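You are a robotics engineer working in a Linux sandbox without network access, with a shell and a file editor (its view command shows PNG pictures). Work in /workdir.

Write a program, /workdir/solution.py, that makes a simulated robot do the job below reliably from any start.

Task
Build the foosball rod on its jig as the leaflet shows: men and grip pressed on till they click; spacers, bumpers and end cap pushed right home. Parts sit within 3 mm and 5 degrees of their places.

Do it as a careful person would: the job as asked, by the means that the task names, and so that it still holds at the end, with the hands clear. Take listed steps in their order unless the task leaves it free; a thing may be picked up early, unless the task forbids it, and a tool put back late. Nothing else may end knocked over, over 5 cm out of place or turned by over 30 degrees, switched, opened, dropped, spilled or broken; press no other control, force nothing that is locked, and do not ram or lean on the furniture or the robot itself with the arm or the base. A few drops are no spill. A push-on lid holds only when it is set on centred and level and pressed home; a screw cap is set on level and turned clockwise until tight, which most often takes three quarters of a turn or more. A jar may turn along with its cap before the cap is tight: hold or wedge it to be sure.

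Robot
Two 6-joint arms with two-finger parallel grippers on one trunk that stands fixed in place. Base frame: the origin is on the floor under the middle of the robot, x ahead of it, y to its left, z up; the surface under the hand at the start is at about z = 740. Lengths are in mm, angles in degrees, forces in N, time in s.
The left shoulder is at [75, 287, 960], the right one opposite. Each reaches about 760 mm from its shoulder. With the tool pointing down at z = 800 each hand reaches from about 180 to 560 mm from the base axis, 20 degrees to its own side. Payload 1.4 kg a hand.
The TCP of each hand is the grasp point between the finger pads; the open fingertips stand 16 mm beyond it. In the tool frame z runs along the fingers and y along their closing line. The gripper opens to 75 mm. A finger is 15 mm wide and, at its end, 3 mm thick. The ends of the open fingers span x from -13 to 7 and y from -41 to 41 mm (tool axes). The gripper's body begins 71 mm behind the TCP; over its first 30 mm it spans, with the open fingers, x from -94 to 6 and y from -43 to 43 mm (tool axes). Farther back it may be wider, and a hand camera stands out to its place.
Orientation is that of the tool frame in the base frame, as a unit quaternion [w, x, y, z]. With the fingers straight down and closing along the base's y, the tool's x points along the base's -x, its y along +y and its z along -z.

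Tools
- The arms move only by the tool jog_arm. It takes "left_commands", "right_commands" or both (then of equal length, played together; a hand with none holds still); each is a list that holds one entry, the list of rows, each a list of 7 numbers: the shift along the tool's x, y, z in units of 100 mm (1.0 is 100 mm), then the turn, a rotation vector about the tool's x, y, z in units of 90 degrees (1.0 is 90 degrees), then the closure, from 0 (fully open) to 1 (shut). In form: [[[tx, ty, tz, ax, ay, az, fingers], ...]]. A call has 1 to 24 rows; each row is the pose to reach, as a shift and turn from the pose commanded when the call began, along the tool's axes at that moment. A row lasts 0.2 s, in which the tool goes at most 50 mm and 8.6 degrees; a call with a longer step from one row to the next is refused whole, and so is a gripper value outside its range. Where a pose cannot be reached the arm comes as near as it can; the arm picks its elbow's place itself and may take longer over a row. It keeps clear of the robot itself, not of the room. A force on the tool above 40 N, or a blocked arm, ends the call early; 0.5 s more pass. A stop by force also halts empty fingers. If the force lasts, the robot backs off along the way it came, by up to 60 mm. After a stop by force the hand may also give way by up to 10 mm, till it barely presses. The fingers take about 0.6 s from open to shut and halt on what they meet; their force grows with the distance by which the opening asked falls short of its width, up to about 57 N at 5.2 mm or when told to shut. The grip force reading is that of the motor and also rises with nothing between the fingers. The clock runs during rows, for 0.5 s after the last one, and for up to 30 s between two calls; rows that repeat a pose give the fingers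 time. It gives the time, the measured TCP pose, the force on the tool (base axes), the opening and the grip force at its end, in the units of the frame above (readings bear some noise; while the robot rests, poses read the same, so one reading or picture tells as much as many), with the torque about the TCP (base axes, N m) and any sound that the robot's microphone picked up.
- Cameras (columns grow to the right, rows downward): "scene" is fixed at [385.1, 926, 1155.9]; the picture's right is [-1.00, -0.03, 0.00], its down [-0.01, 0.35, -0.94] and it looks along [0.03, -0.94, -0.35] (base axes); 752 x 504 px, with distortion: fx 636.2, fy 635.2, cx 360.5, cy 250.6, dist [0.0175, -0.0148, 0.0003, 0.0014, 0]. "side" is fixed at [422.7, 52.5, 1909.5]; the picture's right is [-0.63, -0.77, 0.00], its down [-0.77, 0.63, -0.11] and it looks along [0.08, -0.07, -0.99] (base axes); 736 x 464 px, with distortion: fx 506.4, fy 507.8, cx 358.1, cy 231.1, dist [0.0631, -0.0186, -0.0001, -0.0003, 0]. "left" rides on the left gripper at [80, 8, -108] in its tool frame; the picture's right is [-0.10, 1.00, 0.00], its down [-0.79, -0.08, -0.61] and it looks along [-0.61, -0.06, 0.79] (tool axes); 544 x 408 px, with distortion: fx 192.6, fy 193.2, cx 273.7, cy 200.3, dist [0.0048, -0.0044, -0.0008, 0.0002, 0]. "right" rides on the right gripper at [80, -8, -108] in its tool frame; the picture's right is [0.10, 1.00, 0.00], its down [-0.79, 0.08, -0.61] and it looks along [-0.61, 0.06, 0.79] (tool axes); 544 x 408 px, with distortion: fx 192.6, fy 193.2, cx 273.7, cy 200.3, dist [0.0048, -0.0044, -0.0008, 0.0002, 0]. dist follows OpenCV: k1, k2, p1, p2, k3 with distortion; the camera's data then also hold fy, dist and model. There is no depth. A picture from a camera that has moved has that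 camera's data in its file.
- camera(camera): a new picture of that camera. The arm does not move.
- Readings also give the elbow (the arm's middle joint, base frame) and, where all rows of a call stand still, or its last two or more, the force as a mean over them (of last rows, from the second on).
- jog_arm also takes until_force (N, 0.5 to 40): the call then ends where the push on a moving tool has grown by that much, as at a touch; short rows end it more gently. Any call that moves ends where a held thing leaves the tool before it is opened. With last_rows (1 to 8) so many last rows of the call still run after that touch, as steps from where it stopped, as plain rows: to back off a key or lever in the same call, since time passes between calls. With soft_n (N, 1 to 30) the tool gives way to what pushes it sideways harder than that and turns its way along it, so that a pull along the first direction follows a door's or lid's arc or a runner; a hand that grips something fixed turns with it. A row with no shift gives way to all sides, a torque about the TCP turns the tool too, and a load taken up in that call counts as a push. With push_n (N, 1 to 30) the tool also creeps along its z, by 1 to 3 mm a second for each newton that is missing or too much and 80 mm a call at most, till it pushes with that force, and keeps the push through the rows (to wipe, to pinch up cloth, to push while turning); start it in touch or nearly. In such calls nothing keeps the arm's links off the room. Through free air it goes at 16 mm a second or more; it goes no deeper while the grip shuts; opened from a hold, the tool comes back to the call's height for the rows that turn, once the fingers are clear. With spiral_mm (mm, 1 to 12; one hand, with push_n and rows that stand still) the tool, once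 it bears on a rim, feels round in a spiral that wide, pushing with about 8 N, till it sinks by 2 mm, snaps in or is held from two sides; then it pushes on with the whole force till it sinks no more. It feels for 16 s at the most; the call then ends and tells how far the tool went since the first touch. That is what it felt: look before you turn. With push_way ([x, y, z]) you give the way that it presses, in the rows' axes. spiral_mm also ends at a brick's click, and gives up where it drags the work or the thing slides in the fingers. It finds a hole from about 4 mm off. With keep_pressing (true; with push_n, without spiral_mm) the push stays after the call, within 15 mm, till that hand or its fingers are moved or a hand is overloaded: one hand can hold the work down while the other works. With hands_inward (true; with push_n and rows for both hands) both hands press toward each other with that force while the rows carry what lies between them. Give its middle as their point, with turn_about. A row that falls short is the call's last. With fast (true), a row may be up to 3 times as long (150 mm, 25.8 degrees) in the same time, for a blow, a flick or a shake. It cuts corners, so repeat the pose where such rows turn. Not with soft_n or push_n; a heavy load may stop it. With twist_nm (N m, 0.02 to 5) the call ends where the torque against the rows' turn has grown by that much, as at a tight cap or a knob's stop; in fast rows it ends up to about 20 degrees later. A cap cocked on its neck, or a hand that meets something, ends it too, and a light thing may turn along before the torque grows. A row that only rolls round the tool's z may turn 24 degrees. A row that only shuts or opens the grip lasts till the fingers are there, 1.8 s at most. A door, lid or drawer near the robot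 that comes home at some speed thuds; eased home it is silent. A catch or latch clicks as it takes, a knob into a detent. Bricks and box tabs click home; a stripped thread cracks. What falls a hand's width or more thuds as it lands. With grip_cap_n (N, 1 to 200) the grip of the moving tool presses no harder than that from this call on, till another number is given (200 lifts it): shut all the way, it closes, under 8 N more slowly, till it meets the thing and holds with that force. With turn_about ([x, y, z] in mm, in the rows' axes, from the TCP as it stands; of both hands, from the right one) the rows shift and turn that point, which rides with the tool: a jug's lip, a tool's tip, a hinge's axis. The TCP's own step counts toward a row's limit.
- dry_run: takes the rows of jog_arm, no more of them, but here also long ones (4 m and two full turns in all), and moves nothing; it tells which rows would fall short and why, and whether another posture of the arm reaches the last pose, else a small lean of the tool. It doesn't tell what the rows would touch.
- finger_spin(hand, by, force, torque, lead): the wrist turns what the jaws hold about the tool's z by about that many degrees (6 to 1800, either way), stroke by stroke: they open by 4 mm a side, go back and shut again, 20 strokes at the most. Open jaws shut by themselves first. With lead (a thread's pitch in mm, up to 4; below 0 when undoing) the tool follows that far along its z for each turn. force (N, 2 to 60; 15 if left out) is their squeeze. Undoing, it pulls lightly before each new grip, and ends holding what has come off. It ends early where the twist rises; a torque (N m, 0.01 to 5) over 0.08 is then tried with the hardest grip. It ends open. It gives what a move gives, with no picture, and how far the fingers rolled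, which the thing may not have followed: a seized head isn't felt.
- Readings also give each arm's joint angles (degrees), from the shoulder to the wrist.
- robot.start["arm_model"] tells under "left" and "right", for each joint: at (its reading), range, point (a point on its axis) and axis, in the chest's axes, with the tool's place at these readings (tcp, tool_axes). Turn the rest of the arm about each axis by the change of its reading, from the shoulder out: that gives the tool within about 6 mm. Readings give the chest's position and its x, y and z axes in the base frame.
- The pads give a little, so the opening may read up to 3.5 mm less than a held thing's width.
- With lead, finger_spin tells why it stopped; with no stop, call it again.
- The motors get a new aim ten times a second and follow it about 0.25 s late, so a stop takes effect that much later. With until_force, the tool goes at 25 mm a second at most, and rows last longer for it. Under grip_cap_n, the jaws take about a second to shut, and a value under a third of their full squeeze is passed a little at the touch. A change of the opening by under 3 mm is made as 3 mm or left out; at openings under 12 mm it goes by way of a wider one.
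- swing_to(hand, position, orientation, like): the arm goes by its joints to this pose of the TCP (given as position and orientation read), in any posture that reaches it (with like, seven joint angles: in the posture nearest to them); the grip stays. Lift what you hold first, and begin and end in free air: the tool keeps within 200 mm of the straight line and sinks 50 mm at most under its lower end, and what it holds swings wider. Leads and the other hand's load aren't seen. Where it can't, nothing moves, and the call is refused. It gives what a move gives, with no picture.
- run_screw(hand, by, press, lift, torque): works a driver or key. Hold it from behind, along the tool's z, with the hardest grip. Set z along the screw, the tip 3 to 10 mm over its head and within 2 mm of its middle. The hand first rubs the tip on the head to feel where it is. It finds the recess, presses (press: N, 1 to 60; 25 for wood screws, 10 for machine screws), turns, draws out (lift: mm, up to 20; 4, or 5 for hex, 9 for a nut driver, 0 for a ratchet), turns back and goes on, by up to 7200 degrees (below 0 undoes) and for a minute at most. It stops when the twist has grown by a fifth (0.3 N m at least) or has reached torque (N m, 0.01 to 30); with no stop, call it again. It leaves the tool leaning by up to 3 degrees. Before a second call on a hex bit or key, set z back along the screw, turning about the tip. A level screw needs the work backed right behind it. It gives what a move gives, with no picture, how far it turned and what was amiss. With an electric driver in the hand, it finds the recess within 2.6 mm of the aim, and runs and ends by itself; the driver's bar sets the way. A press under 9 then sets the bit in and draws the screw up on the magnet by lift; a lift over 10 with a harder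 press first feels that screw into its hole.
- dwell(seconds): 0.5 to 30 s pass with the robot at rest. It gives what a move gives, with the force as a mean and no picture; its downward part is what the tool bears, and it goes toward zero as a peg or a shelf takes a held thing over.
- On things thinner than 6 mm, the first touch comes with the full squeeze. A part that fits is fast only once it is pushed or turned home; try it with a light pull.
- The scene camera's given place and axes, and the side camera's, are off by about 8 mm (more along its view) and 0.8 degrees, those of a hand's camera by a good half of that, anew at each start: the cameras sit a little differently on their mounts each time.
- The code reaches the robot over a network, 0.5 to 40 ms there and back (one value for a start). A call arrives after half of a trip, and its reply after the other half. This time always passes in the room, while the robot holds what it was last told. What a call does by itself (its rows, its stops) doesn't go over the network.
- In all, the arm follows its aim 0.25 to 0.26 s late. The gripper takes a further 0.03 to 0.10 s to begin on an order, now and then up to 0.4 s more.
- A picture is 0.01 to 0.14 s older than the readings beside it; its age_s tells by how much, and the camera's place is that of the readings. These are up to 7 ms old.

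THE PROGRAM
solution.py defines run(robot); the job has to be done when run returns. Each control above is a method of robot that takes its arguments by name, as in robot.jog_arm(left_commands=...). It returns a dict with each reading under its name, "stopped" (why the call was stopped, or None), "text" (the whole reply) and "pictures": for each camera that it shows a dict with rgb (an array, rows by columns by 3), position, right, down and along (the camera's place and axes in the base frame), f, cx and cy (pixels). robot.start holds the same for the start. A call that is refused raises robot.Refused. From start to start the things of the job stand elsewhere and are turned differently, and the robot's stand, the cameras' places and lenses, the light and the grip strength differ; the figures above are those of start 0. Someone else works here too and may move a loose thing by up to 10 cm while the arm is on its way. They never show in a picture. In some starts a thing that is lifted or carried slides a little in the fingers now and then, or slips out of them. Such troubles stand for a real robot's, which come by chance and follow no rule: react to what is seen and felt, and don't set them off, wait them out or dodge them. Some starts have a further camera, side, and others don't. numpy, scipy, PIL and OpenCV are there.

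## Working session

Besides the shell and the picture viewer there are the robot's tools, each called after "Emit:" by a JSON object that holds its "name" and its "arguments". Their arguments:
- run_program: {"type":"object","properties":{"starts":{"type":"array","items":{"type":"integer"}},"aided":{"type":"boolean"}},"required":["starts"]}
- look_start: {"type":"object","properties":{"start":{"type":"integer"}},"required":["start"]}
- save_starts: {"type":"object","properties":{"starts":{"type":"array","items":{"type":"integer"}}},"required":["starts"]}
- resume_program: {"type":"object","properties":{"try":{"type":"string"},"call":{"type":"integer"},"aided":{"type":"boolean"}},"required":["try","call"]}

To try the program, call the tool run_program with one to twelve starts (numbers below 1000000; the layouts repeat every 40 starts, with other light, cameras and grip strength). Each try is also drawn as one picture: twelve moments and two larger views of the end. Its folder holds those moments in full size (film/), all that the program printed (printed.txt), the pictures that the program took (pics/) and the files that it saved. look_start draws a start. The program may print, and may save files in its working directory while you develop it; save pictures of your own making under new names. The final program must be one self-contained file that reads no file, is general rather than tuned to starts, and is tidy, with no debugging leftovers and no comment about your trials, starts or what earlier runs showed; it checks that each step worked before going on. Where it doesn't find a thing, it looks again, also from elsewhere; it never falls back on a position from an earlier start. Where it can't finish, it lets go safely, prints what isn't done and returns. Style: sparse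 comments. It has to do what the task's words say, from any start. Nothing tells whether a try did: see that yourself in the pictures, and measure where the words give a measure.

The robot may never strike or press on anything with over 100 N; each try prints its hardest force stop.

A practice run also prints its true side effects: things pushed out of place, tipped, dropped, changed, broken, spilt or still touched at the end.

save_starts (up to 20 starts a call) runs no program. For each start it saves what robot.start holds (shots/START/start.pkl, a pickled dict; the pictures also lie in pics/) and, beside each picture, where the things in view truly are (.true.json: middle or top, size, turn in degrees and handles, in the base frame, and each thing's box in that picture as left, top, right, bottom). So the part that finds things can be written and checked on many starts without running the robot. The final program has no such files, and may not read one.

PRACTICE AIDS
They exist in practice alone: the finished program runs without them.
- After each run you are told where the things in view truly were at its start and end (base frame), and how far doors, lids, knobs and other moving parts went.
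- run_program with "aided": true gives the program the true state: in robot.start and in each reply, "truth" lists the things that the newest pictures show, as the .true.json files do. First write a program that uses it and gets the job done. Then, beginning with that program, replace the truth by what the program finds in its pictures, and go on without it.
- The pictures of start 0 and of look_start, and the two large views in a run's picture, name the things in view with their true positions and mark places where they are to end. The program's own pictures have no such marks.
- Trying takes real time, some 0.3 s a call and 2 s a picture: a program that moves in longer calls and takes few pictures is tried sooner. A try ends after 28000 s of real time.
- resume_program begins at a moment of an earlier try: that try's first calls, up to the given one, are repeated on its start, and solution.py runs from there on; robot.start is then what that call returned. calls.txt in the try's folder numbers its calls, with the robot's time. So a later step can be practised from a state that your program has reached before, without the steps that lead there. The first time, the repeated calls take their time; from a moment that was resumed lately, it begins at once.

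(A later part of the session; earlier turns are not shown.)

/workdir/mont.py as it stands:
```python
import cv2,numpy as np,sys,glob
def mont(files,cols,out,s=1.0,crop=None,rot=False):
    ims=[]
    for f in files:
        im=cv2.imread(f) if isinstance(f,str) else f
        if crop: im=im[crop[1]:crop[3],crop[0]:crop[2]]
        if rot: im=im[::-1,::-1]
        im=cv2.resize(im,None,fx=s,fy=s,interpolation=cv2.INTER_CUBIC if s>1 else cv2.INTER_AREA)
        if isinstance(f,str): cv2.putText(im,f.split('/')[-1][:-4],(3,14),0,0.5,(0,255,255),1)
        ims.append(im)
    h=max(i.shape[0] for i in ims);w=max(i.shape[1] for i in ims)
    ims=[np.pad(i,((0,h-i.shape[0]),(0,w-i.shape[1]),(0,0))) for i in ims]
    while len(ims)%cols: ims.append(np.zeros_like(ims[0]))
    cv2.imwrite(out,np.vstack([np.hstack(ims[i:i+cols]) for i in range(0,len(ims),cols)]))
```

```bash
cd /workdir; cat src/e_plan.py src/f_find.py
```

```text
# ---------------------------------------------------------------- room for the hand

def skin(corners, step):
    """Points on the faces of an axis-parallel box."""
    low, high = corners.min(0), corners.max(0)
    points = grid(*(np.linspace(a, b, int((b - a) / step) + 2) for a, b in zip(low, high)))
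    return points[((points == low) | (points == high)).any(1)]


def finger_points(width):
    points = []
    for z in (16, 13, 9, 4, -2, -9, -17, -27, -38, -48):
        back, thick = (np.interp(-z, -SECTIONS[:, 0], SECTIONS[:, k]) for k in (1, 2))
        for share in np.linspace(0, 1, 5 if z > 0 else 6):
            outer = thick * (1 - 0.5 * share * (z < 0))
            points += [(7 + share * (back - 7), s * (width / 2 + y), z) for s in (-1, 1) for y in (0, outer)]
    return np.array(points)


def body_points(width):
    wide = max(43, width / 2 + 27)
    return np.r_[skin(box(-94, 7, -wide, wide, -101, -62), 22), skin(box(68, 94, -20, 20, -122, -95), 14),
                 skin(box(-80, -8, -35, 35, -200, -120), 45)]


class Relief:
    """The heights of what stands on the table, on a millimetre grid, with the leaflet as a slope behind the jig."""

    CORNER = np.array([-400, -760])

    def __init__(self, bodies):
        self.top, self.maps = np.zeros((1520, 760), np.float32), {}
        for p in sorted((carry(M, p) for shape, M in bodies for p in shape.parts), key=lambda p: p[:, 2].max()):
            outline = cv2.convexHull(np.round((p[:, :2] - self.CORNER) * 8).astype(np.int32))
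            cv2.fillConvexPoly(self.top, outline, float(p[:, 2].max()), shift=3)
        self.top[360:-360] = np.maximum(self.top[360:-360], np.clip((np.arange(760) + self.CORNER[0] - 145) * 2.2, 0, 330))

    def clearance(self, points, margin):
        """How far the lowest of the points is over whatever lies within margin mm of it."""
        if margin not in self.maps:
            form = cv2.MORPH_ELLIPSE if margin < 5 else cv2.MORPH_RECT
            self.maps[margin] = cv2.dilate(self.top, cv2.getStructuringElement(form, (2 * margin + 1,) * 2))
        x, y = (np.clip(points[..., k] - self.CORNER[k] + 0.5, 0, self.top.shape[1 - k] - 1).astype(np.int32) for k in (0, 1))
        return (points[..., 2] - self.maps[margin][y, x]).min(-1)

    def crowding(self, tools, width):
        """A cost that grows as the hand at each pose nears other things and is infinite where it would hit them."""
        fingers, body = carry(tools, finger_points(width)), carry(tools, body_points(width))
        return (np.where((self.clearance(fingers, 0) < -0.5) | (self.clearance(body, 8) < 4), np.inf, 0)
                + 0.8 * (self.clearance(fingers, 2) < -0.5) + 0.2 * (self.clearance(fingers, 4) < -0.5))


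def tool_at(tip, lean, yaw=0, tilt=0):
    """Tool poses with the middle of the fingertips at tip, leaning away from the camera, tilted sideways and turned."""
    return pose(tip, rz(yaw) @ rx(tilt) @ ry(-np.asarray(lean, float)) @ DOWN) @ pose([-0.4, 0, -16])


def access(arm, tools, relief, openings):
    """The cost of bringing the open hand down to each pose."""
    cost = arm.strain(tools)
    good = np.isfinite(cost)
    if good.any():
        cost[good] += arm.strain(shifted(tools[good], EZ * 40))
    openings = np.broadcast_to(openings, cost.shape)
    for opening in np.unique(openings):
        good = np.isfinite(cost) & (openings == opening)
        if good.any():
            cost[good] += relief.crowding(tools[good], opening)
    return cost


class Grasps:
    """Ways to take a thing: tool poses in its frame, costs, openings, and which of them suit its fitting."""

    def __init__(self, *families):
        columns = zip(*([tools, *np.broadcast_arrays(*rest, tools[:, 0, 0])[:3]] for tools, *rest in families))
        self.tools, self.costs, self.openings, self.final = map(np.concatenate, columns)


def shell_grasps(kind):
    """Best across the torso with the camera over the foot, clear of walls and rod; else askew, or by legs or foot."""
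    floor = -14 if kind == "plain" else 0
    lean = np.array([0, 6, 12, 20, 28, 35, 41, 46, 50])
    x = -1 + 0 * lean if kind == "plain" else np.interp(lean, (0, 35, 50), (-17, -10.5, -10))
    tips = np.c_[x, 0 * x, floor + (1.5 if kind == "plain" else 2.5) + 6.6 * sin(lean)]
    families = [(tool_at(tips, lean), np.abs(lean - 20) / 100 + extra, opening, True) for opening, extra in ((44, 0), (37, 0.5))]
    for x, width, extra in ((-4, 30, 0.1), (-36, 20, 0.8), (-66, 22, 1.6)):
        for skew in (0, 20, 35, 50):
            lean, yaw, way = grid((-20, -10, 0, 12, 25, 36, 45, 52), (0, 180), {-skew, skew}).T
            tips = np.c_[x + 0 * lean, 0 * lean, floor + 1.5 + 6.6 * np.abs(sin(lean))]
            opening = min(75, round((width + 16 * sin(skew)) / cos(skew) + 11))
            families.append((tool_at(tips, lean, yaw + way), np.abs(lean - 10) / 100 + extra + skew / 15, opening, False))
    return Grasps(*families)


GRASPS = {kind: shell_grasps(kind) for kind in ("plain", "striped")}


def hand_points(arm):
    """Points on the hand and what it holds, in the tool's frame."""
    points = [finger_points(max(arm.width, arm.opening))[::3], body_points(75)]
    return np.vstack(points + ([carry(arm.in_hand, arm.held.shape.hull)] if arm.held else []))


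def route(arm, M, relief):
    """Poses that lead up, across and down to M, high enough to pass over everything."""
    here, points = arm.goal, hand_points(arm)
    qa, qb = arm.solve(here)[0], arm.solve(M)[0]
    count = int(max(norm(place(M) - place(here)) / 40, np.abs(qb - qa).max() / 7)) + 2
    share = (0.5 - 0.5 * cos(np.arange(count + 1) * 180 / count)) * 0.4 + np.linspace(0, 0.6, count + 1)
    path = pose(place(here) + np.outer(share, place(M) - place(here)), arm.model(qa + np.outer(share, qb - qa), arm.errors))
    lack = 22 - relief.clearance(carry(path, points), 16)
    if lack.max() > 0:
        path[:, 2, 3] = np.maximum(path[:, 2, 3], (path[:, 2, 3] + lack)[lack > 0].max())
    up, down = (int(d / 22 + 0.8) for d in (path[0, 2, 3] - here[2, 3], path[-1, 2, 3] - M[2, 3]))
    return [*(between(here, path[0], up) if up else []), *path, *([path[-1], *between(path[-1], M, down)] if down else []), M, M]


def viewpoint(arm, point, distance, relief, yaws=(0, -30, 30)):
    """A tool pose whose camera sees the point from as steeply above as the arm allows."""
    lean, yaw, far = grid(np.arange(-15, 46, 7.5), yaws, (1, 1.2)).T
    R = rz(yaw) @ ry(-lean) @ DOWN
    sight = R[:, :3, :3] @ arm.mount[:3, :3] @ unit(np.array([0, -0.33, 1]))
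    tools = pose(point - sight * (distance * far)[:, None] - R[:, :3, :3] @ place(arm.mount), R)
    cost = arm.strain(tools) + np.abs(lean) / 40 + np.abs(yaw - yaws[0]) / 150 + (far - 1) * 3
    cost[relief.clearance(carry(tools, hand_points(arm)), 16) < 15] = np.inf
    return tools[cost.argmin()] if np.isfinite(cost.min()) else None


# ---------------------------------------------------------------- finding things

WOOD_COLOUR = np.array([1, 0.8, 0.55], np.float32)


class Thing:
    def __init__(self, kind, M):
        self.kind, self.shape, self.pose, self.fitted = kind, SHAPES[kind], M, False

    @property
    def body(self):
        return self.shape, self.pose


def find_jig(view):
    """Poses of the jig in the base frame that suit the view, best first."""
    bodies = [(JIG, np.eye(4)), (ROD, ROD_REST)]
    gx, gy = (cv2.Sobel(view.bright, cv2.CV_32F, *d) / 8 for d in ((1, 0), (0, 1)))
    a, b = (cv2.GaussianBlur(c / (gx * gx + gy * gy + 0.02 ** 2), (0, 0), 1.5) for c in (gx * gx - gy * gy, 2 * gx * gy))
    trials = grid(np.arange(-60, 61, 6), np.arange(-72, 73, 8), (-16, 0, 16), (-2.4, -0.8, 0.8, 2.4))
    found = []
    for x, y in grid((480, 600, 720), (-130, 20, 170)):
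        edges = Edges(view, [(s, pose([x, y, 740]) @ M) for s, M in bodies], most=300)
        if len(edges.uv) > 100:
            poses, (u, v) = pose(trials[:, :3] + [x, y, 740], rz(trials[:, 3])), edges.across.T
            uv = view.project(carry(poses, edges.points - [x, y, 740]))
            score = ((view.sample(a, uv) * (u * u - v * v) + view.sample(b, uv) * 2 * u * v) * view.inside(uv)).mean(1)
            found.append((score.max(), poses[score.argmax()]))
    fits = [(Fit([view], [(s, J @ M) for s, M in bodies], place(J), spread((10, 10, 8), (0.8, 0.8, 1)), most=500), J)
            for _, J in sorted(found, key=lambda f: -f[0])[:4]]
    return [fit.move @ J for fit, J in sorted(fits, key=lambda f: -f[0].score)]


def colours(view):
    """How red, white and black each pixel is, from 0 to 1, against the colour of the wood."""
    if not hasattr(view, "masks"):
        uv = view.project(grid(np.arange(-210, 70, 8), np.arange(-560, 561, 8), [0]))
        view.free = 1 - cv2.dilate(view.outline(view.hand), np.ones((5, 5))).astype(np.float32)
        u, v = uv[view.inside(uv)].astype(int).T
        rgb = cv2.GaussianBlur(view.rgb.astype(np.float32), (0, 0), 0.6)
        wood = rgb[v, u][view.free[v, u] > 0]
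        wood = np.median(wood if len(wood) > 20 else rgb.reshape(-1, 3), 0)
        r, g, b = np.moveaxis(rgb / wood * WOOD_COLOUR, 2, 0)
        # Differences between the channels aren't changed by sheen.
        tan, red, light = (r - b) / 0.45, (r - 1.8 * g + 0.8 * b) / (r - 0.5 * g + 0.1), (r + g + b) / WOOD_COLOUR.sum()
        woody = ((tan > 0.5) & (red < 0.15)).astype(np.float32)
        tan, light = (c * (cv2.blur(woody, (61, 61)) + 0.02) / (cv2.blur(c * woody, (61, 61)) + 0.02) for c in (tan, light))
        view.masks = {RED: np.clip((red - 0.08) / 0.14, 0, 1),
                      WHITE: np.clip((0.6 - tan / np.maximum(light, 1)) / 0.25, 0, 1) * np.clip((light - 0.8) / 0.2, 0, 1),
                      BLACK: np.clip((0.46 - tan) / 0.24, 0, 1) * np.clip((0.95 - light) / 0.2, 0, 1)}
    return view.masks


def plan_view(views, material, z, step):
    """The share of that colour at each place on the table, as seen on the plane at height z, and the places."""
    xs, ys = np.arange(-300, 170, step), np.arange(-680, 680, step)
    points = np.stack([*np.meshgrid(xs, ys), np.full((len(ys), len(xs)), z)], -1)
    total, weight = 0, 1e-12
    for view in views:
        uv, mask = view.project(points), colours(view)[material]
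        far = norm(points - view.eye, axis=-1)
        w = view.inside(uv) * view.sample(view.free, uv) * (view.eye[2] / far) ** 4 * (300 / far) ** 2
        total, weight = total + w * view.sample(mask, uv), weight + w
    return (total / weight).astype(np.float32), points


def best_views(views, points, count=2):
    """The views that show most of the points, and largest."""
    def worth(view):
        colours(view)
        uv = view.project(points)
        return (view.inside(uv) * view.sample(view.free, uv)).mean() ** 2 / norm(view.eye - points.mean(0))
    return sorted(views, key=worth, reverse=True)[:count]


def find_shells(views, others, known=()):
    """The shells that lie flat on the table and aren't among the known ones."""
    red, points = plan_view(views, RED, 8, 2.5)
    white = plan_view(views, WHITE, 14, 2.5)[0]
    for thing in known:
        for part in thing.shape.parts:
            corners = (carry(thing.pose, part) - points[0, 0])[:, :2] / 2.5
            cv2.fillConvexPoly(red, cv2.convexHull(np.round(corners).astype(np.int32)), 0)
    red = np.maximum(red, white * (cv2.dilate(red, np.ones((7, 7))) > 0.6))
    forms, scores = [], []
    for yaw in range(0, 360, 6):
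        form = np.zeros((69, 69), np.uint8)
        for part in SHAPES["plain"].parts:
            cv2.fillConvexPoly(form, cv2.convexHull(np.round((carry(rz(yaw), part)[:, :2] / 2.5 + 34) * 8).astype(np.int32)), 1, shift=3)
        forms.append(form)
        scores.append(cv2.filter2D(red, -1, (form * 1.6 - 0.6 * cv2.dilate(form, np.ones((7, 7)))) / form.sum(), borderType=0))
    scores, found = np.array(scores), []
    while scores.max() > 0.42 and len(found) < 12:
        k, j, i = np.unravel_index(scores.argmax(), scores.shape)
        M = pose(points[j, i] * [1, 1, 0], rz(6 * k))
        stripes = (carry(M, grid((-11, 10.5), np.arange(-9, 10, 3), [0])) - points[0, 0])[:, 1::-1] / 2.5
        striped = ndimage.map_coordinates(cv2.dilate(white, np.ones((3, 3))), stripes.T, order=1).mean() > 0.3
        thing = Thing("striped", M) if striped else Thing("plain", shifted(M, EZ * 14))
        best = best_views(views, carry(M, thing.shape.hull))
        fit = Fit(best, [thing.body], carry(M, [-18, 0, 7]), spread((4, 4, 1), (1, 1, 4)), [*others, *(t.body for t in [*known, *found])], most=300)
        print(f"   shell {thing.kind} {place(M)[:2]} {6 * k} match {scores.max():.2f} fit {fit.score:.2f} {fit.count} {fit.x.round(1)}")  #D
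        thing.pose = fit.move @ thing.pose
        found.append(thing)
        taken = np.zeros_like(red)
        taken[j, i] = 1
        taken = cv2.filter2D(taken, -1, forms[k][::-1, ::-1].astype(np.float32), borderType=0)
        j0, j1 = max(j - 70, 0), j + 70
        for form, score in zip(forms, scores):
            score[j0:j1] -= 2 * cv2.filter2D(taken[j0:j1], -1, form / form.sum(), borderType=0)
    return found


def along(centre, axis):
    """The pose of a tube with that middle and axis, its y level."""
    y = unit(np.cross(EZ + [1e-6, 0, 0], axis))
    return pose(centre, np.stack([np.cross(y, axis), y, axis], -1))


def evidence(view, material, others):
    """For each pixel, 1 where it has that colour, -1 where it hasn't and 0 where that tells nothing."""
    mask = colours(view)[material]
    table = np.zeros(mask.shape, np.uint8)
    rim = np.r_[grid(np.linspace(-246, 150, 30), (-595, 595), [0]), grid((-246, 150), np.linspace(-595, 595, 60), [0])]
    cv2.fillConvexPoly(table, cv2.convexHull(view.project(rim).astype(np.int32)), 1)
    alike = [(shape, M) for shape, M in others if material in shape.material or shape is ROD
             or (material == WHITE and shape is SHAPES["striped"])]
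    return (2 * mask - 1) * view.free * table * (1 - cv2.dilate(view.outline(alike), np.ones((2, 2))))


def match_tube(shape, views, signs, others, centre, axis=None, scatter=6):
    """The pose near centre at which the tube's outline covers most of its colour and least else, and that score."""
    rng, size, samples = np.random.default_rng(0), np.hypot(shape.radius, shape.half), []
    for view, sign in zip(views, signs):
        far = norm(view.eye - centre)
        across = unit(np.cross(view.eye - centre, [EX, np.cross(view.eye - centre, EX)]))
        disc = rng.permutation(grid(*[np.linspace(-1, 1, 34)] * 2))
        points = centre + disc[norm(disc, axis=1) < 1] @ across * (size + 2 * scatter)
        uv, rays = view.project(points), unit(points - view.eye)
        value = view.sample(sign, uv) * view.inside(uv) * (cast(others, view.eye, rays)[0] > far - 4)
        samples.append((view.eye, rays[value != 0].astype(np.float32), value[value != 0] * ((size + 2 * scatter) * 2 / 33) ** 2))

    def score(trials):
        c, a = trials[:, :3].astype(np.float32), unit(trials[:, 3:]).astype(np.float32)
        lowest = c[:, 2] - shape.half * np.abs(a[:, 2]) - shape.radius * np.hypot(a[:, 0], a[:, 1])
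        total = -10 * np.minimum(lowest, 0) ** 2
        for eye, rays, value in samples:
            w = eye.astype(np.float32) - c
            s, slope = (w * a).sum(1, keepdims=True), a @ rays.T + 1e-7
            A, B, C = 1.00001 - slope ** 2, w @ rays.T - s * slope, (w * w).sum(1, keepdims=True) - s * s
            t0, t1 = (-shape.half - s) / slope, (shape.half - s) / slope
            nearest, first, last = (np.sqrt(np.abs((A * t + 2 * B) * t + C))
                                    for t in (np.clip(-B / A, np.minimum(t0, t1), np.maximum(t0, t1)), t0, t1))
            cover = np.clip(np.minimum(shape.radius - nearest, np.maximum(first, last) - shape.bore + 9 * (not shape.bore)) * 0.7 + 0.5, 0, 1)
            total = total + cover @ value / len(samples)
        return total / (np.pi * shape.radius * (shape.radius / 2 + shape.half))

    axes = rng.standard_normal((400, 3)) * ([1, 1, 0.2] if shape.half > 20 else 1)
    axes = unit(axes if axis is None else axis + axes * 0.2)
    trials = np.c_[centre + rng.standard_normal((400, 3)) * scatter * 0.6, axes]
    for k in range(7):
        best = trials[np.argsort(-score(trials))[:max(8, 30 - 5 * k)]]
        noise = rng.standard_normal((160, 6)) * np.r_[[scatter * 0.5] * 3, [3 / size] * 3] * 0.68 ** k
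        trials = np.r_[best, best[rng.integers(len(best), size=160)] + noise]
        trials[:, 3:] = unit(trials[:, 3:])
    return along(best[0, :3], best[0, 3:]), float(score(best[:1])[0])


def find_tubes(kinds, views, others):
    """Rings, cap and grip of the wanted kinds, wherever their colour isn't accounted for by the other bodies."""
    found = []
    points = grid(np.arange(-240, 140, 4), np.arange(-580, 581, 4), (12, 26))
    for group in (["grip"], ["spacer"], ["bumper", "cap"]):
        wanted = [kind for kind in kinds if kind in group]
        while wanted:
            bodies, material = [*others, *(t.body for t in found)], SHAPES[wanted[0]].material[0]
            signs = {view: evidence(view, material, bodies) for view in views}
            votes, weight, size = 0, 2e-4, 26 if group == ["grip"] else 9
            for view, sign in signs.items():
                uv, far = view.project(points), norm(points - view.eye, axis=1)
                w = view.inside(uv) * view.sample(view.free, uv) * (view.eye[2] / far) ** 2 * (200 / far) ** 2
                blurred = cv2.GaussianBlur(np.maximum(sign, 0), (0, 0), size * view.f[0] / view.eye[2] * 0.6)
                votes, weight = votes + w * view.sample(blurred, uv), weight + w + 0.01
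            if (votes / weight).max() < 0.1:
                break
            centre = points[(votes / weight).argmax()]
            best = best_views(views, centre + box(-20, 20, -20, 20, -10, 10), 3)
            options = [(*match_tube(SHAPES[kind], best, [signs[v] for v in best], bodies, centre, scatter=size * 0.7), kind)
                       for kind in sorted(set(wanted))]
            print("   tube", centre, [(k, place(M).round(), M[:3, 2].round(1), round(s, 2)) for M, s, k in options])  #D
            M, score, kind = max(options, key=lambda o: o[1] * SHAPES[o[2]].radius * (SHAPES[o[2]].radius / 2 + SHAPES[o[2]].half))
            if score < 0.25:
                break
            found.append(Thing(kind, M))
            wanted.remove(kind)
    return found
```

```bash
cd /workdir; cat src/g_job.py dev/z_dev.py dev/env2.py
```

```text
# ---------------------------------------------------------------- the job

SEATS = pose(np.c_[0 * NESTS, NESTS, 0 * NESTS + AXIS])


class Job:
    def __init__(self, robot):
        self.robot, self.arms = robot, [Arm(robot, name) for name in SIDE]
        self.things, self.rod, self.busy = [], ROD_REST, None

    # -------- seeing

    def bodies(self, but=()):
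        held = [arm.held for arm in self.arms]
        return [(JIG, np.eye(4)), (ROD, self.rod), *(t.body for t in self.things if t not in but and t not in held)]

    def relief(self, *but):
        return Relief(self.bodies(but))

    def look(self, arm, slack=None):
        """Takes a picture, and from it how the held thing sits and where the hand is."""
        view, bodies = arm.view(), self.bodies()
        if arm.held:
            view.pose, view.hand = arm.mount, hand_bodies(np.eye(4), arm.width)
            fit = Fit([view], [(arm.held.shape, arm.in_hand)], np.array([0, 0, 9.0]), slack if slack is not None else spread((1.5, 0.5, 1.5), (1, 3, 1)))
            print(f"    in hand {fit.score:.2f} {fit.count} {fit.x.round(1)}")  #D
            arm.sure = fit.score
            if fit.score > 0.3:
                arm.in_hand = fit.move @ arm.in_hand
        fit = arm.locate(view, arm.q, arm.width, bodies[:2], bodies[2:])
        print(f"    look {arm.name} {fit.score:.2f} {fit.count} {fit.x.round(1)} sd {np.sqrt(np.diag(fit.cov))[:3].round(2)}")  #D
        if arm.held:
            arm.held.pose = arm.tool @ arm.in_hand
        return view

    def survey(self):
        """Finds the jig, how each arm errs, and the loose parts."""
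        jig = find_jig(View(self.robot.start["pictures"]["scene"]))[0]
        print("jig", place(jig).round())  #D
        views = []
        for arm in self.arms:
            arm.base = inv(jig)
            arm.stay()
        for arm in self.arms:
            shots = []
            for y, opening in ((110, 75), (290, 30), (440, 55)):
                self.travel(arm, viewpoint(arm, np.array([-105, y * arm.s, 0]), 320, self.relief()), opening)
                shots.append((arm.view(), arm.q, arm.width))
                arm.find_fingers(shots[-1][0], arm.width)
            print("mount", gap(arm.mount, arm.told_mount).round(1))  #D
            for shot in shots + shots[:1]:
                fit = arm.locate(*shot, self.bodies(), [])
                print(f"    survey {arm.name} {fit.score:.2f} {fit.count} {fit.x.round(1)}")  #D
            views += [shot[0] for shot in shots]
            arm.stay()
        self.things = find_shells(views, self.bodies())
        self.things += find_tubes(["grip", "cap"] + ["spacer", "bumper"] * 2, views, self.bodies())
        return views

    def refind(self, thing, view):
        fit = Fit([view], [thing.body], carry(thing.pose, thing.shape.hull.mean(0)), spread((3, 3, 0.7), (1, 1, 3)), self.bodies([thing]))
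        print(f"    refind {fit.score:.2f} {fit.count} {fit.x.round(1)}")  #D
        if fit.score < 0.4:
            raise Trouble("not where it was")
        thing.pose = fit.move @ thing.pose

    # -------- moving

    def park(self, arm):
        home = arm.base @ pose([270, 390 * arm.s, 960], DOWN)
        if norm(place(home) - place(arm.goal)) > 30:
            arm.trim = np.zeros(6)
            arm.follow(route(arm, home, self.relief()))

    def travel(self, arm, M, opening=None):
        for other in self.arms:
            if other is not arm and arm.s * (M[1, 3] - other.goal[1, 3]) < 330:
                self.park(other)
        path = route(arm, M, self.relief())
        if opening is not None:
            arm.opening = opening
        arm.trim = np.zeros(6)
        if arm.follow(path)["stopped"]:
            raise Trouble("stopped on the way")
        miss = arm.solve(M)[0] - arm.q
        print("    travel", gap(arm.tool, M).round(1))  #D
        if np.abs(miss).max() > 1.2:
            arm.aim = arm.reading
            arm.stay()

    def pick(self, arm, thing, grasp, opening):
        tool = thing.pose @ grasp
        self.travel(arm, shifted(tool @ pose([0, 0, -25]), EZ * 35), opening)
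        self.refind(thing, self.look(arm))
        tool = thing.pose @ grasp
        arm.slide(shifted(tool, EZ * 18), 20)
        self.refind(thing, self.look(arm))
        tool = thing.pose @ grasp
        settle({arm: shifted(tool, EZ * 18)}, (1.2, 1.2, 4), 2)
        arm.slide(tool, 6)
        settle({arm: tool}, (1.5, 2, 1.5), 2)
        reply = arm.grip(0)
        print("    gripped", arm.width, reply[arm.name + "_gripper_force"], gap(arm.tool, tool).round(1))  #D
        if arm.width < 10:
            raise Trouble("grip is empty")
        arm.held, arm.in_hand = thing, inv(arm.tool) @ thing.pose
        arm.trim = np.zeros(6)
        arm.slide(shifted(tool, EZ * 30))
        self.look(arm, spread((2, 2, 2), (2, 4, 2 + abs(angle(*np.abs(grasp[1::-1, 1]))) * 0.6)))

    def let_go(self, arm, opening):
        thing = arm.held
        thing.pose = arm.tool @ arm.in_hand
        arm.stay()
        arm.follow([arm.goal])
        arm.grip(opening)
        arm.held = None
        arm.follow([*arm.way(shifted(arm.goal, EZ * 20), 7)[:-1], *[shifted(arm.goal @ pose([0, 0, -15]), EZ * 35)] * 2])
        return thing

    def put_down(self, arm, spot):
        self.travel(arm, shifted(spot @ inv(arm.in_hand), EZ * 20))
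        self.look(arm)
        arm.slide(shifted(spot @ inv(arm.in_hand), -EZ * 4), 6)
        thing = self.let_go(arm, arm.width + 12)
        self.refind(thing, self.look(arm))

    # -------- shells

    def seat_costs(self, kind, arm, grasps, seats):
        """The cost of fitting a shell in each seat with each grasp."""
        return access(arm, seats[:, None] @ grasps, Relief([]), 38)

    def staging(self, arm, thing, grasps, seats):
        """The best of these grasps and the best place on the table, for taking the shell anew and fitting it."""
        relief, final = self.relief(thing), GRASPS[thing.kind].final & (GRASPS[thing.kind].openings > 40)
        x, y, yaw = grid((-150, -135, -120, -80, -30), np.arange(-440, 441, 20), (0, -20, 20, -45, 45, -75, 75)).T
        spots = pose(np.c_[x, y, 0 * x + 14 * (thing.kind == "plain")], rz(yaw))
        feet = carry(spots, np.r_[thing.shape.hull[::3], thing.shape.middles])
        free = (relief.clearance(feet * [1, 1, 0], 8) > -0.5) & (feet[..., 0].min(1) > -222)
        spots, yaw, tools = spots[free], yaw[free], GRASPS[thing.kind].tools[final]
        onward = np.min([(access(a, spots[:, None] @ tools, relief, 44) + self.seat_costs(thing.kind, a, tools, seats).min(0)).min(1)
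                         for a in self.arms], 0) + np.abs(yaw) / 200 + norm(place(spots) - place(thing.pose), axis=1) / 2000
        spots, onward = spots[np.argsort(onward)[:200]], np.sort(onward)[:200]
        return spots, access(arm, spots[:, None] @ grasps, relief, 44) + np.minimum(onward, 6)[:, None]

    def next_shell(self, kind, free):
        """Picks the shell, hand and grasp that cost least on the way to one of the free seats."""
        G, seats, options = GRASPS[kind], SEATS[free], []
        shells = [t for t in self.things if t.kind == kind and not t.fitted]
        picks = {(t, arm): access(arm, t.pose @ G.tools, self.relief(t), G.openings) + G.costs for t in shells for arm in self.arms}
        fits = {arm: np.where(G.final, self.seat_costs(kind, arm, G.tools, seats), np.inf) for arm in self.arms}
        table = np.array([np.min([(picks[t, arm] + fits[arm]).min(1) for arm in self.arms], 0) for t in shells])
        rows, columns = linear_sum_assignment(np.minimum(table, 4))
        k = table[rows, columns].argmin()
        if table[rows[k], columns[k]] < 4:
            thing, j = shells[rows[k]], columns[k]
            arm = min(self.arms, key=lambda a: (picks[thing, a] + fits[a][j]).min())
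            return thing, arm, (picks[thing, arm] + fits[arm][j]).argmin(), free[j]
        thing = min(shells, key=lambda t: min(picks[t, arm].min() for arm in self.arms))
        for arm in self.arms:
            best = np.argsort(picks[thing, arm])[:16]
            best = best[np.isfinite(picks[thing, arm][best])]
            if len(best):
                cost = self.staging(arm, thing, G.tools[best], seats)[1].min(0) + picks[thing, arm][best]
                options.append((cost.min(), thing, arm, best[cost.argmin()], None))
        if not options:
            raise Trouble(f"a {kind} shell is out of reach")
        return min(options, key=lambda o: o[0])[1:]

    def fit_shells(self, kind):
        free = list(range(5))
        while free:
            checkpoint(self, locals())  #D
            thing, arm, k, j = self.next_shell(kind, free)
            G = GRASPS[kind]
            print(f"{kind} at {place(thing.pose)[:2].round()} {angle(*thing.pose[:2, 0]):.0f} {arm.name} grasp {k} -> {j}")  #D
            self.pick(arm, thing, G.tools[k], G.openings[k])
            if j is None:
                spots, cost = self.staging(arm, thing, inv(arm.in_hand)[None], SEATS[free])
                print("    stage at", place(spots[cost.argmin()]), angle(*spots[cost.argmin()][:2, 0]), cost.min())  #D
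                self.put_down(arm, spots[cost.argmin()])
            else:
                self.seat_shell(arm, SEATS[j])
                free.remove(j)

    def seat_shell(self, arm, seat):
        thing = arm.held
        self.travel(arm, shifted(seat @ inv(arm.in_hand), EZ * 22))
        self.look(arm)
        over = shifted(seat, EZ * 7)
        arm.slide(over @ inv(arm.in_hand), 6)
        for _ in range(3):
            settle({arm: over @ inv(arm.in_hand)}, (0.6, 0.6, 2.5), 4)
            self.look(arm)
            miss = gap(thing.pose, over)
            print("    over", miss.round(1))  #D
            if norm(miss[:2]) < 0.8:
                break
        tool = seat @ inv(arm.in_hand)
        arm.follow(arm.way(tool, 2.5) + [tool] * 2, np.outer(np.r_[np.zeros(len(arm.way(tool, 2.5))), 2, 3], -EZ))
        print("    down", gap(arm.tool @ arm.in_hand, seat).round(1), arm.force.round(1))  #D
        self.look(arm)
        print("    seen", gap(thing.pose, seat).round(1))  #D
        self.let_go(arm, 38)
        thing.fitted = True
        self.refind(thing, self.look(arm))
        print("    left at", gap(thing.pose, seat).round(1))  #D


def run(robot):
    job = Job(robot)
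    job.survey()
    job.fit_shells("plain")
    checkpoint(job, {})  #D


# ---- dev only: recorder and checkpoints
import pickle as _pk, time as _time, os as _os, traceback as _tb
np.set_printoptions(precision=2, suppress=True, linewidth=200)
class Recorder:
    def __init__(self, robot):
        self._r, self.start, self.n, self.t = robot, robot.start, 0, 0
        self.Refused = robot.Refused
        self.f = open('log.pkl', 'wb'); _pk.dump(('start', {}, dict(robot.start)), self.f)
    def __getattr__(self, name):
        if name.startswith('_'): raise AttributeError(name)
        def call(**kw):
            self.n += 1
            r = getattr(self._r, name)(**kw)
            _pk.dump((name, kw, dict(r)), self.f); self.f.flush()
            self.t = r.get('time', self.t)
            for line in r['text'].split('\n'):
                if 'sound' in line or 'click' in line or 'thud' in line: print('    HEARD', self.n, line[:120])
            if name == 'camera': print(f'    [pic {self.n}]', end='')
            return r
        return call
REC = None
class _P(_pk.Pickler):
    def persistent_id(self, o):
        if isinstance(o, Recorder): return 'robot'
        if isinstance(o, Shape): return [k for k in SHAPES if SHAPES[k] is o][0]
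        if isinstance(o, type) and o.__name__ in ('Job', 'Arm', 'Thing', 'View'): return 'C' + o.__name__
class _U(_pk.Unpickler):
    def persistent_load(self, k):
        return REC if k == 'robot' else globals()[k[1:]] if k[0] == 'C' else SHAPES[k]
def checkpoint(job, _=None):
    if REC is None: return
    print(f'== checkpoint {REC.n} t={REC.t} cpu={_time.process_time():.0f}')
    with open(f'cp{REC.n}.pkl', 'wb') as f: _P(f).dump(job)
def restore(path):
    return _U(open(path, 'rb')).load()
_run = run
def run(robot):
    global REC
    REC = Recorder(robot)
    try:
        (globals().get('experiment') or _run)(REC)
    except Exception:
        print(_tb.format_exc()[-1500:])
    print(f'== end {REC.n} t={REC.t} cpu={_time.process_time():.0f}')
import glob as _g
for _f in sorted(_g.glob('/workdir/src/[a-y]_*.py')):
    exec(compile(open(_f).read(),_f,'exec'))
import pickle,json,glob,time,sys,os
sys.path.insert(0,'/workdir')
from mont import mont
np.set_printoptions(precision=2,suppress=True,linewidth=170)
def overlay(view,bodies,others=(),s=2,crop=None,most=4000,spacing=1.5,gain=1):
    im=cv2.resize(np.ascontiguousarray(np.clip(view.rgb[...,::-1]*float(gain),0,255).astype(np.uint8)),None,fx=s,fy=s,interpolation=cv2.INTER_CUBIC)
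    if bodies:
        e=Edges(view,bodies,others,spacing=spacing,most=most)
        for (u,v),sd in zip(e.uv,e.sides):
            x,y=int(round((u+.5)*s-.5)),int(round((v+.5)*s-.5))
            im[y:y+1+(s>2.5),x:x+1+(s>2.5)]=(255,255,0) if sd.max()<=1 else (0,255,0)
    if crop: im=im[int(crop[1]*s):int(crop[3]*s),int(crop[0]*s):int(crop[2]*s)]
    return im
def truth(start):
    out={}
    for f in glob.glob(f'/workdir/shots/{start%40}/pics/*.true.json'):
        for t in json.load(open(f))['things']: out[(t['name'],tuple(t['centre']))]=t
    return list(out.values())
def jig_truth(start):
    rod=[t for t in truth(start) if 'spare' in t['name']][0]['centre']
    return np.array([rod[0]-84,rod[1],740])
def shot(n): return pickle.load(open(f'/workdir/shots/{n}/start.pkl','rb'))
def load_log(run):
    out=[]
    with open(glob.glob(f'/workdir/runs/{run}*/log.pkl')[0],'rb') as f:
        while True:
            try: out.append(pickle.load(f))
            except EOFError: return out
class Replay:
    """Feeds recorded replies; motion calls skip to the last motion before the next picture."""
    class Refused(Exception): pass
    def __init__(self,log,at=0): self.log,self.n,self.start=log,at,log[0][2]
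    def camera(self,camera):
        self.n+=1
        while self.log[self.n][0]!='camera': self.n+=1
        return self.log[self.n][2]
    def jog_arm(self,**k):
        if self.log[self.n+1][0]!='camera': self.n+=1
        m=self.n
        while self.log[m][0]=='camera': m-=1
        return self.log[m][2]
def checkpoint(*a): pass
def tube_errors(things,n):
    out=[]
    for t in things:
        if t.kind in ('spacer','bumper','cap'):
            u=min((u for u in truth(n) if t.kind in u['name']),key=lambda u:norm(u['centre']-jig_truth(n)-place(t.pose)))
            out.append(f"{t.kind[0]}{(place(t.pose)+jig_truth(n)-u['centre']).round()} {np.degrees(np.arccos(abs(t.pose[2,2]))):.0f}/{min(u['tilt'],180-u['tilt'])}")
    return ' '.join(out)
```

```bash
cd /workdir; ls runs/008_start24 runs/008_start24/film start0/pics v | head -120; cat runs/008_start24/printed.txt | head -120; cat start0/pics/000_scene.true.json 2>/dev/null | head -c 1500
```

```text
runs/008_start24:
calls.txt
cp125.pkl
cp13.pkl
cp37.pkl
cp68.pkl
cp99.pkl
film
film.png
log.pkl
pics
printed.txt
solution.py

runs/008_start24/film:
00_0s.png
01_12s.png
02_34s.png
03_47s.png
04_58s.png
05_69s.png
06_88s.png
07_99s.png
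08_112s.png
09_127s.png
10_149s.png
11_163s.png

start0/pics:
000_left.json
000_left.png
000_right.json
000_right.png
000_scene.json
000_scene.png
000_side.json
000_side.png

v:
a.png
b.png
p24.png
p28.png
jig [526.  29. 753.]
    travel [-2.5 -1.1  0.  -0.3  0.4  0.2]
    [pic 3]    travel [-0.3  2.   0.4  0.2 -0.3  0.1]
    [pic 5]    travel [-0.3  1.  -1.9  0.4  0.6  0.3]
    [pic 7]mount [-1.7 -2.3  1.5 -0.3 -0.2 -0. ]
    survey left 0.55 900 [ 17.3 -11.1 -12.2  -0.4   0.2  -2.2]
    survey left 0.54 900 [-4.5 -0.4 -0.4  0.4  0.1 -0.1]
    survey left 0.56 900 [ 0.6  0.7  1.   0.3 -0.3 -0.1]
    survey left 0.55 900 [ 0.4  0.4  0.1 -0.  -0.   0.1]
    travel [-1.4 -0.2  3.   0.  -0.1  0. ]
    [pic 9]    travel [-1.3 -1.5  0.5 -0.3 -0.4 -0.3]
    [pic 11]    travel [-0.4 -2.2  2.4 -0.6 -0.1 -0.1]
    [pic 13]mount [ 0.9 -2.1  4.3 -0.5  0.3 -0.3]
    survey right 0.53 900 [ 23.5 -12.7 -13.   -3.2   0.7   4.6]
    survey right 0.50 900 [-1.4  0.2 -2.4 -0.3  0.5  0. ]
    survey right 0.48 900 [-0.2  0.7 -0.   0.  -0.1 -0.1]
    survey right 0.53 900 [ 0.2 -0.1  0.2  0.  -0.   0.1]
   shell plain [-200.   517.5] 252 match 0.92 fit 0.67 449 [-1.3 -2.8  0.2  0.1  0.6 -0.7]
   shell plain [-142.5  260. ] 342 match 0.89 fit 0.67 437 [ 0.7  0.5 -0.4  0.3 -0.1  0.6]
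   shell plain [-132.5  100. ] 0 match 0.88 fit 0.66 403 [-2.   0.3  0.4  0.6 -0.5 -0. ]
   shell plain [-135.   152.5] 354 match 0.87 fit 0.65 415 [-2.3 -0.2  0.1 -0.3 -0.5  1.9]
   shell plain [-130.    42.5] 354 match 0.87 fit 0.66 409 [-2.7  0.2  0.8  0.2 -0.6 -1.5]
   shell striped [-180. -285.] 186 match 0.79 fit 0.68 405 [-0.3  0.7  0.9 -0.6 -0.3  0.3]
   shell striped [-180.  -192.5] 174 match 0.78 fit 0.70 432 [-0.8  0.1  1.2 -0.3 -0.1 -2.5]
   shell striped [-150.  -75.] 0 match 0.77 fit 0.65 469 [ 2.1 -0.1  0.2 -0.7  0.6 -0.2]
   shell striped [-140.  -15.] 6 match 0.76 fit 0.68 441 [ 3.6  0.4  0.7 -0.7  0.7 -1.7]
   shell striped [  -7.5 -385. ] 132 match 0.57 fit 0.56 274 [ 4.5 -1.   0.4 -0.3 -0.1  0.7]
== checkpoint 13 t=21.6 cpu=7
plain at [-137.  153.] -4 left grasp 3 -> 4
    travel [-1.6 -1.4  0.2 -0.4  0.2 -0.2]
    [pic 15]    look left 0.54 900 [ 1.2 -0.9 -0.2  0.   0.3 -0.1] sd [0.27 0.36 0.25]
    refind 0.69 259 [-0.8  0.4 -0.2  0.1  1.4  0. ]
    [pic 17]    look left 0.51 900 [-0.   0.4 -0.1 -0.1  0.1  0.1] sd [0.31 0.28 0.23]
    refind 0.68 267 [ 0.5 -0.2 -0.1 -0.1 -0.7 -0.1]
    settle 2 [[-0.4, -0.6, 0.9, 0.0, 0.1, -0.0]]
    settle 0 [[-0.4, -1.6, -0.2, 0.1, 0.2, -0.0]]
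    gripped 29.3 50.1 [ 0.3  2.1 -0.5  0.2 -0.2 -0. ]
    [pic 23]    in hand 0.66 259 [-0.4  2.   0.5  0.1 -0.4 -0.4]
    look left 0.51 900 [-0.4 -1.   0.3  0.   0.  -0.2] sd [0.28 0.28 0.21]
    travel [-0.2  0.7  3.4  0.1 -0.2 -0.1]
    [pic 25]    in hand 0.59 262 [-0.2  0.   0.3 -0.3 -0.2  0.1]
    look left 0.48 900 [ 0.6  1.  -0.7 -0.   0.1  0. ] sd [0.13 0.14 0.21]
    settle 4 [[-0.1, -0.2, 1.3, 0.2, -0.0, -0.1]]
    [pic 31]    in hand 0.60 258 [ 0.1  0.  -0.2  0.1  0.2 -0.1]
    look left 0.50 900 [-0.1  0.1  0.  -0.  -0.  -0. ] sd [0.09 0.12 0.16]
    over [-0.   0.3 -1.5 -0.4  0.3  0.1]
    down [-0.5 -1.  -0.4 -0.2 -0.  -0.1] [-0.9  0.2  4.1]
    [pic 33]    in hand 0.59 257 [ 0.1  0.1 -0.1  0.1  0.  -0.1]
    look left 0.49 900 [-0.  -1.4 -0.4  0.   0.1 -0.1] sd [0.08 0.11 0.15]
    seen [-0.4  0.5 -0.1 -0.4 -0.1  0.1]
    [pic 37]    look left 0.52 900 [ 0.4 -0.8  0.4 -0.  -0.  -0.1] sd [0.16 0.18 0.23]
    refind 0.65 271 [ 0.2 -0.3 -0.1 -0.4  0.  -0.1]
    left at [-0.1  0.3 -0.2 -0.8 -0.1  0.1]
== checkpoint 37 t=49.5 cpu=9
plain at [-142.  261.] -17 left grasp 3 -> 3
    travel [-0.1  0.   0.1  0.2  0.3  0.2]
    [pic 39]    look left 0.47 900 [-0.1  0.7  0.3 -0.1  0.1  0.1] sd [0.18 0.23 0.3 ]
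    refind 0.70 243 [-0.5 -0.   0.4  0.1  0.4  0.2]
    [pic 41]    look left 0.46 900 [ 0.4 -0.1 -0.1  0.   0.  -0.1] sd [0.16 0.18 0.25]
    refind 0.71 268 [-0.2 -0.1  0.1 -0.4 -0.2  0.1]
    settle 1 [[-0.4, 1.0, -0.5, -0.1, 0.2, 0.1]]
    settle 1 [[-0.3, 0.4, -0.2, -0.0, 0.1, -0.1]]
    gripped 29.3 50.2 [-0.1 -0.4 -0.9  0.   0.1 -0.3]
    [pic 47]    in hand 0.68 257 [-0.4 -0.6  0.4  0.3 -0.5  0.1]
    look left 0.46 900 [-0.1 -0.   0.2  0.  -0.  -0.1] sd [0.15 0.18 0.25]
    travel [ 0.1 -0.9  2.9 -0.2 -0.3 -0.3]
    [pic 49]    in hand 0.61 267 [ 0.5 -0.2  1.  -0.1 -2.4  0.1]
    look left 0.48 900 [ 0.3 -0.3  0.5  0.   0.1 -0.1] sd [0.11 0.16 0.15]
    settle 2 [[0.2, -0.1, 0.5, -0.1, -0.0, -0.0]]
    [pic 53]    in hand 0.63 267 [-0.1  0.1  0.  -0.2 -0.1 -0. ]
    look left 0.49 900 [ 0.7  1.1  0.2 -0.   0.   0.1] sd [0.08 0.15 0.13]
    over [-0.6 -1.2 -0.8  0.3 -0.1 -0.1]
    settle 4 [[-1.8, 1.2, -2.4, 0.1, 0.1, 0.3]]
    [pic 58]    in hand 0.62 266 [ 0.  -0.1 -0.1  0.  -0.2  0.1]
    look left 0.50 900 [-0.4 -1.9  0.6  0.  -0.  -0.3] sd [0.08 0.14 0.12]
    over [ 2.4  0.6  1.9 -0.1 -0.3 -0.1]
    settle 3 [[0.1, 0.5, -0.3, 0.0, -0.2, 0.1]]
    [pic 62]    in hand 0.62 268 [-0.   0.1  0.  -0.2  0.2  0. ]
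    look left 0.50 900 [ 0.1  0.7 -0.1 -0.   0.   0.1] sd [0.07 0.14 0.13]
    over [-0.2 -1.4  0.2  0.2  0.3 -0.2]
    down [-0.5 -0.1 -0.9  0.2  0.1  0. ] [-0.5  0.3  2.1]
    [pic 64]    in hand 0.64 266 [-0.1  0.   0.2  0.3 -0.2 -0.2]
    look left 0.51 900 [-0.4  0.2 -0.6  0.   0.1 -0. ] sd [0.06 0.14 0.12]
    seen [ 0.  -0.5 -0.5 -0.2 -0.2  0. ]
    [pic 68]    look left 0.52 900 [ 0.6 -0.1  0.6 -0.1 -0.   0. ] sd [0.15 0.2  0.17]
    refind 0.66 249 [ 0.2 -0.   0.1 -0.2 -0.3  0.1]
    left at [ 0.2 -0.5 -0.4 -0.4 -0.5  0.1]
== checkpoint 68 t=79.0 cpu=12
plain at [-133.   42.] -8 right grasp 4 -> 0
    travel [ 0.7 -1.   3.7 -0.1  0.1  0.1]
    [pic 71]    look right 0.52 900 [ 2.2  1.3  2.1  0.2  0.2 -0.1] sd [0.31 0.43 0.33]
    refind 0.70 248 [-0.6  0.3 -0.5  0.3  1.   0.3]
    [pic 73]    look right 0.50 900 [ 0.6 -0.7 -0.3  0.   0.  -0.1] sd [0.25 0.33 0.23]
    refind 0.68 254 [ 0.8 -0.2 -0.5 -0.  -0.2 -0.2]
    settle 1 [[0.1, 0.6, 1.0, 0.3, -0.1, 0.0]]
    settle 0 [[-0.8, -1.0, -0.6, -0.2, 0.3, 0.0]]
    gripped 29.3 50.4 [ 1.1  0.7  0.3  0.2 -0.3 -0. ]
    [pic 78]    in hand 0.67 247 [-0.5  1.   1.2  0.5 -0.6 -0.3]
    look right 0.49 900 [-0.1  1.   0.4  0.  -0.   0.1] sd [0.24 0.31 0.22]
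    travel [-0.2 -0.6  3.3  0.  -0.3 -0.3]
    [pic 80]    in hand 0.68 252 [-0.4  0.1  0.6  0.2 -0.4 -0.1]
    look right 0.47 900 [ 1.9  0.4 -1.7  0.1  0.3  0.1] sd [0.14 0.13 0.19]
    settle 2 [[0.5, -0.0, 1.0, 0.2, -0.3, 0.1]]
    [pic 84]    in hand 0.66 253 [-0.   0.   0.   0.  -0.1  0. ]
    look right 0.49 900 [ 0.1 -0.8  0.1  0.   0.  -0.1] sd [0.09 0.11 0.16]
    over [-0.4  1.  -1.2 -0.1  0.1 -0.1]
    settle 4 [[-0.8, 0.6, -0.7, -0.1, 0.0, -0.3]]
    [pic 89]    in hand 0.68 251 [ 0.  -0.  -0.   0.2  0.  -0.1]
    look right 0.48 900 [ 0.1  0.4 -0.2  0.   0.   0. ] sd [0.09 0.11 0.15]
    over [ 0.9 -0.9  0.9 -0.1 -0.1  0.2]
    settle 3 [[-0.3, -0.2, -0.9, 0.0, -0.0, -0.1]]
    [pic 93]    in hand 0.67 250 [ 0.1 -0.  -0.2  0.   0.1 -0.1]
    look right 0.49 900 [-0.3  0.9  0.   0.   0.   0.1] sd [0.09 0.1  0.15]
    over [ 0.6 -0.4  1.1 -0.1  0.1  0. ]
    down [-0.2  0.2 -0.9 -0.1  0.   0.2] [-0.9 -0.   1.5]
    [pic 95]    in hand 0.66 249 [ 0.2 -0.  -0.2 -0.2  0.4  0. ]
    look right 0.47 900 [-0.7  0.6 -0.9  0.   0.1  0.1] sd [0.09 0.1  0.15]
    seen [ 0.4 -0.4 -0.2 -0.   0.3  0.2]
    [pic 99]    look right 0.50 900 [ 1.1 -0.7  0.7 -0.  -0.1 -0.1] sd [0.16 0.16 0.23]
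    refind 0.66 238 [-0.5 -0.1  0.4  0.2 -0.3 -0.1]
```

View /workdir/start0/pics/000_scene.png

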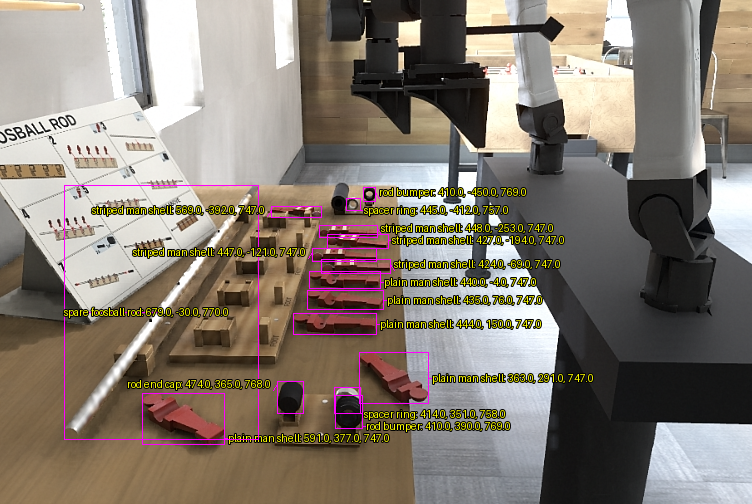

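```bash
cd /workdir; cat dev/u7.py dev/u8.py; sed -i 's/WOOD_COLOUR = np.array(\[1, 0.8, 0.55\]/WOOD_COLOUR = np.array([1, 0.81, 0.6]/' src/f_find.py; grep -n "0.45\|1.8 \* g" src/f_find.py; time python3 dev/u7.py 008_start24 24 2>&1 | tail -32
```

```text
exec(open('/workdir/dev/env2.py').read())
import io,contextlib
for run_,n in (('008_start24',24),('008_start13',13)):
    job=Job(Replay(load_log(run_))); t=time.time(); b=io.StringIO()
    with contextlib.redirect_stdout(b): views=job.survey()
    print('\n'.join(l for l in b.getvalue().split('\n') if 'tube' in l)); print(time.time()-t,len(job.things),tube_errors(job.things,n))
mont([overlay(v,[t.body for t in job.things],job.bodies()[:2],s=1.4,crop=(0,0,544,280)) for v in views],2,'/workdir/v/a.png')
def masks(v): return (np.dstack([colours(v)[m] for m in (BLACK,WHITE,RED)])*255).astype(np.uint8)
mont([x for v in (views[1],views[3],views[4]) for x in (v.rgb[:250,:,::-1].copy(),masks(v)[:250])],2,'/workdir/v/a.png',1.3)
exec(open('/workdir/dev/env2.py').read())
class R: pass
ims=[];rat=[]
def masks(v): return (np.dstack([colours(v)[m] for m in (BLACK,WHITE,RED)])*255).astype(np.uint8)
for n in range(40):
    r=R(); r.start=shot(n)
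    for h in SIDE:
        a=Arm(r,h); a.base=pose(-jig_truth(n)); v=View(r.start['pictures'][h]); a.pose_view(v,a.q,a.width); colours(v)
        uv=v.project(grid(np.arange(-210,70,8),np.arange(-560,561,8),[0])); u,w=uv[v.inside(uv)].astype(int).T
        wood=np.median(v.rgb[w,u][v.free[w,u]>0],0); fin=v.rgb[cv2.erode(v.outline(v.hand[:2]),np.ones((15,15)))>0].mean(0)
        rat.append(np.r_[wood,wood/fin/(wood/fin)[0],fin.mean()/wood.mean()])
        if h=='right' and n%4==0: ims+=[v.rgb[40:240,:,::-1].copy(),masks(v)[40:240]]
print(np.percentile(rat,[0,10,50,90,100],axis=0))
mont(ims,4,'/workdir/v/b.png',.72)
47:        tan, red, light = (r - b) / 0.45, (r - 1.8 * g + 0.8 * b) / (r - 0.5 * g + 0.1), (r + g + b) / WOOD_COLOUR.sum()
   tube [-120. -368.   26.] [('grip', array([-119., -395.,   29.]), array([ 0. , -1. , -0.1]), 0.75)]
   tube [-180. -364.   26.] [('spacer', array([-185., -365.,   31.]), array([-0.,  1., -0.]), 0.86)]
   tube [-180.  364.   26.] [('spacer', array([-186.,  365.,   31.]), array([-0., -1., -0.]), 0.68)]
   tube [-188. -420.   26.] [('bumper', array([-185., -421.,   27.]), array([0.1, 1. , 0. ]), 0.41), ('cap', array([-185., -421.,   26.]), array([1., 0., 0.]), 0.35)]
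   tube [-180.  428.   26.] [('bumper', array([-185.,  429.,   27.]), array([ 0., -1.,  0.]), 0.6), ('cap', array([-185.,  428.,   30.]), array([ 0.1, -0.1, -1. ]), 0.54)]
   tube [-120.  396.   26.] [('cap', array([-120.,  395.,   25.]), array([-0.3, -0. ,  0.9]), 0.71)]
7.072420120239258 16 s[-0.  0.  2.] 90/90 s[-1. -0.  2.] 90/90 b[ 0. -1. -2.] 88/90 b[ 0.  1. -2.] 89/89 c[ 1. -0. -3.] 18/90
   tube [-120. -412.   26.] [('grip', array([-120., -396.,   32.]), array([ 0.1, -1. , -0.1]), 0.87)]
   tube [-188.  364.   26.] [('spacer', array([-185.,  365.,   29.]), array([-0. ,  1. , -0.1]), 0.8)]
   tube [-188. -364.   26.] [('spacer', array([-186., -365.,   32.]), array([ 0. , -1. ,  0.1]), 0.58)]
   tube [-188. -420.   26.] [('bumper', array([-186., -420.,   27.]), array([-0.,  1.,  0.]), 0.62), ('cap', array([-186., -420.,   27.]), array([ 0. , -0.1,  1. ]), 0.54)]
   tube [-184.  420.   26.] [('bumper', array([-185.,  421.,   28.]), array([ 0.,  1., -0.]), 0.58), ('cap', array([-185.,  421.,   29.]), array([-0.2,  0. ,  1. ]), 0.5)]
   tube [-120.  396.   26.] [('cap', array([-120.,  395.,   25.]), array([-0., -1.,  0.]), 0.77)]
6.534729480743408 15 s[ 0. -0.  0.] 86/90 s[-1. -0.  3.] 86/90 b[-1.  0. -2.] 87/90 b[-0.  1. -1.] 89/90 c[ 1. -0. -3.] 89/90
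real	0m14.837s
user	0m23.320s
sys	0m0.622s
```

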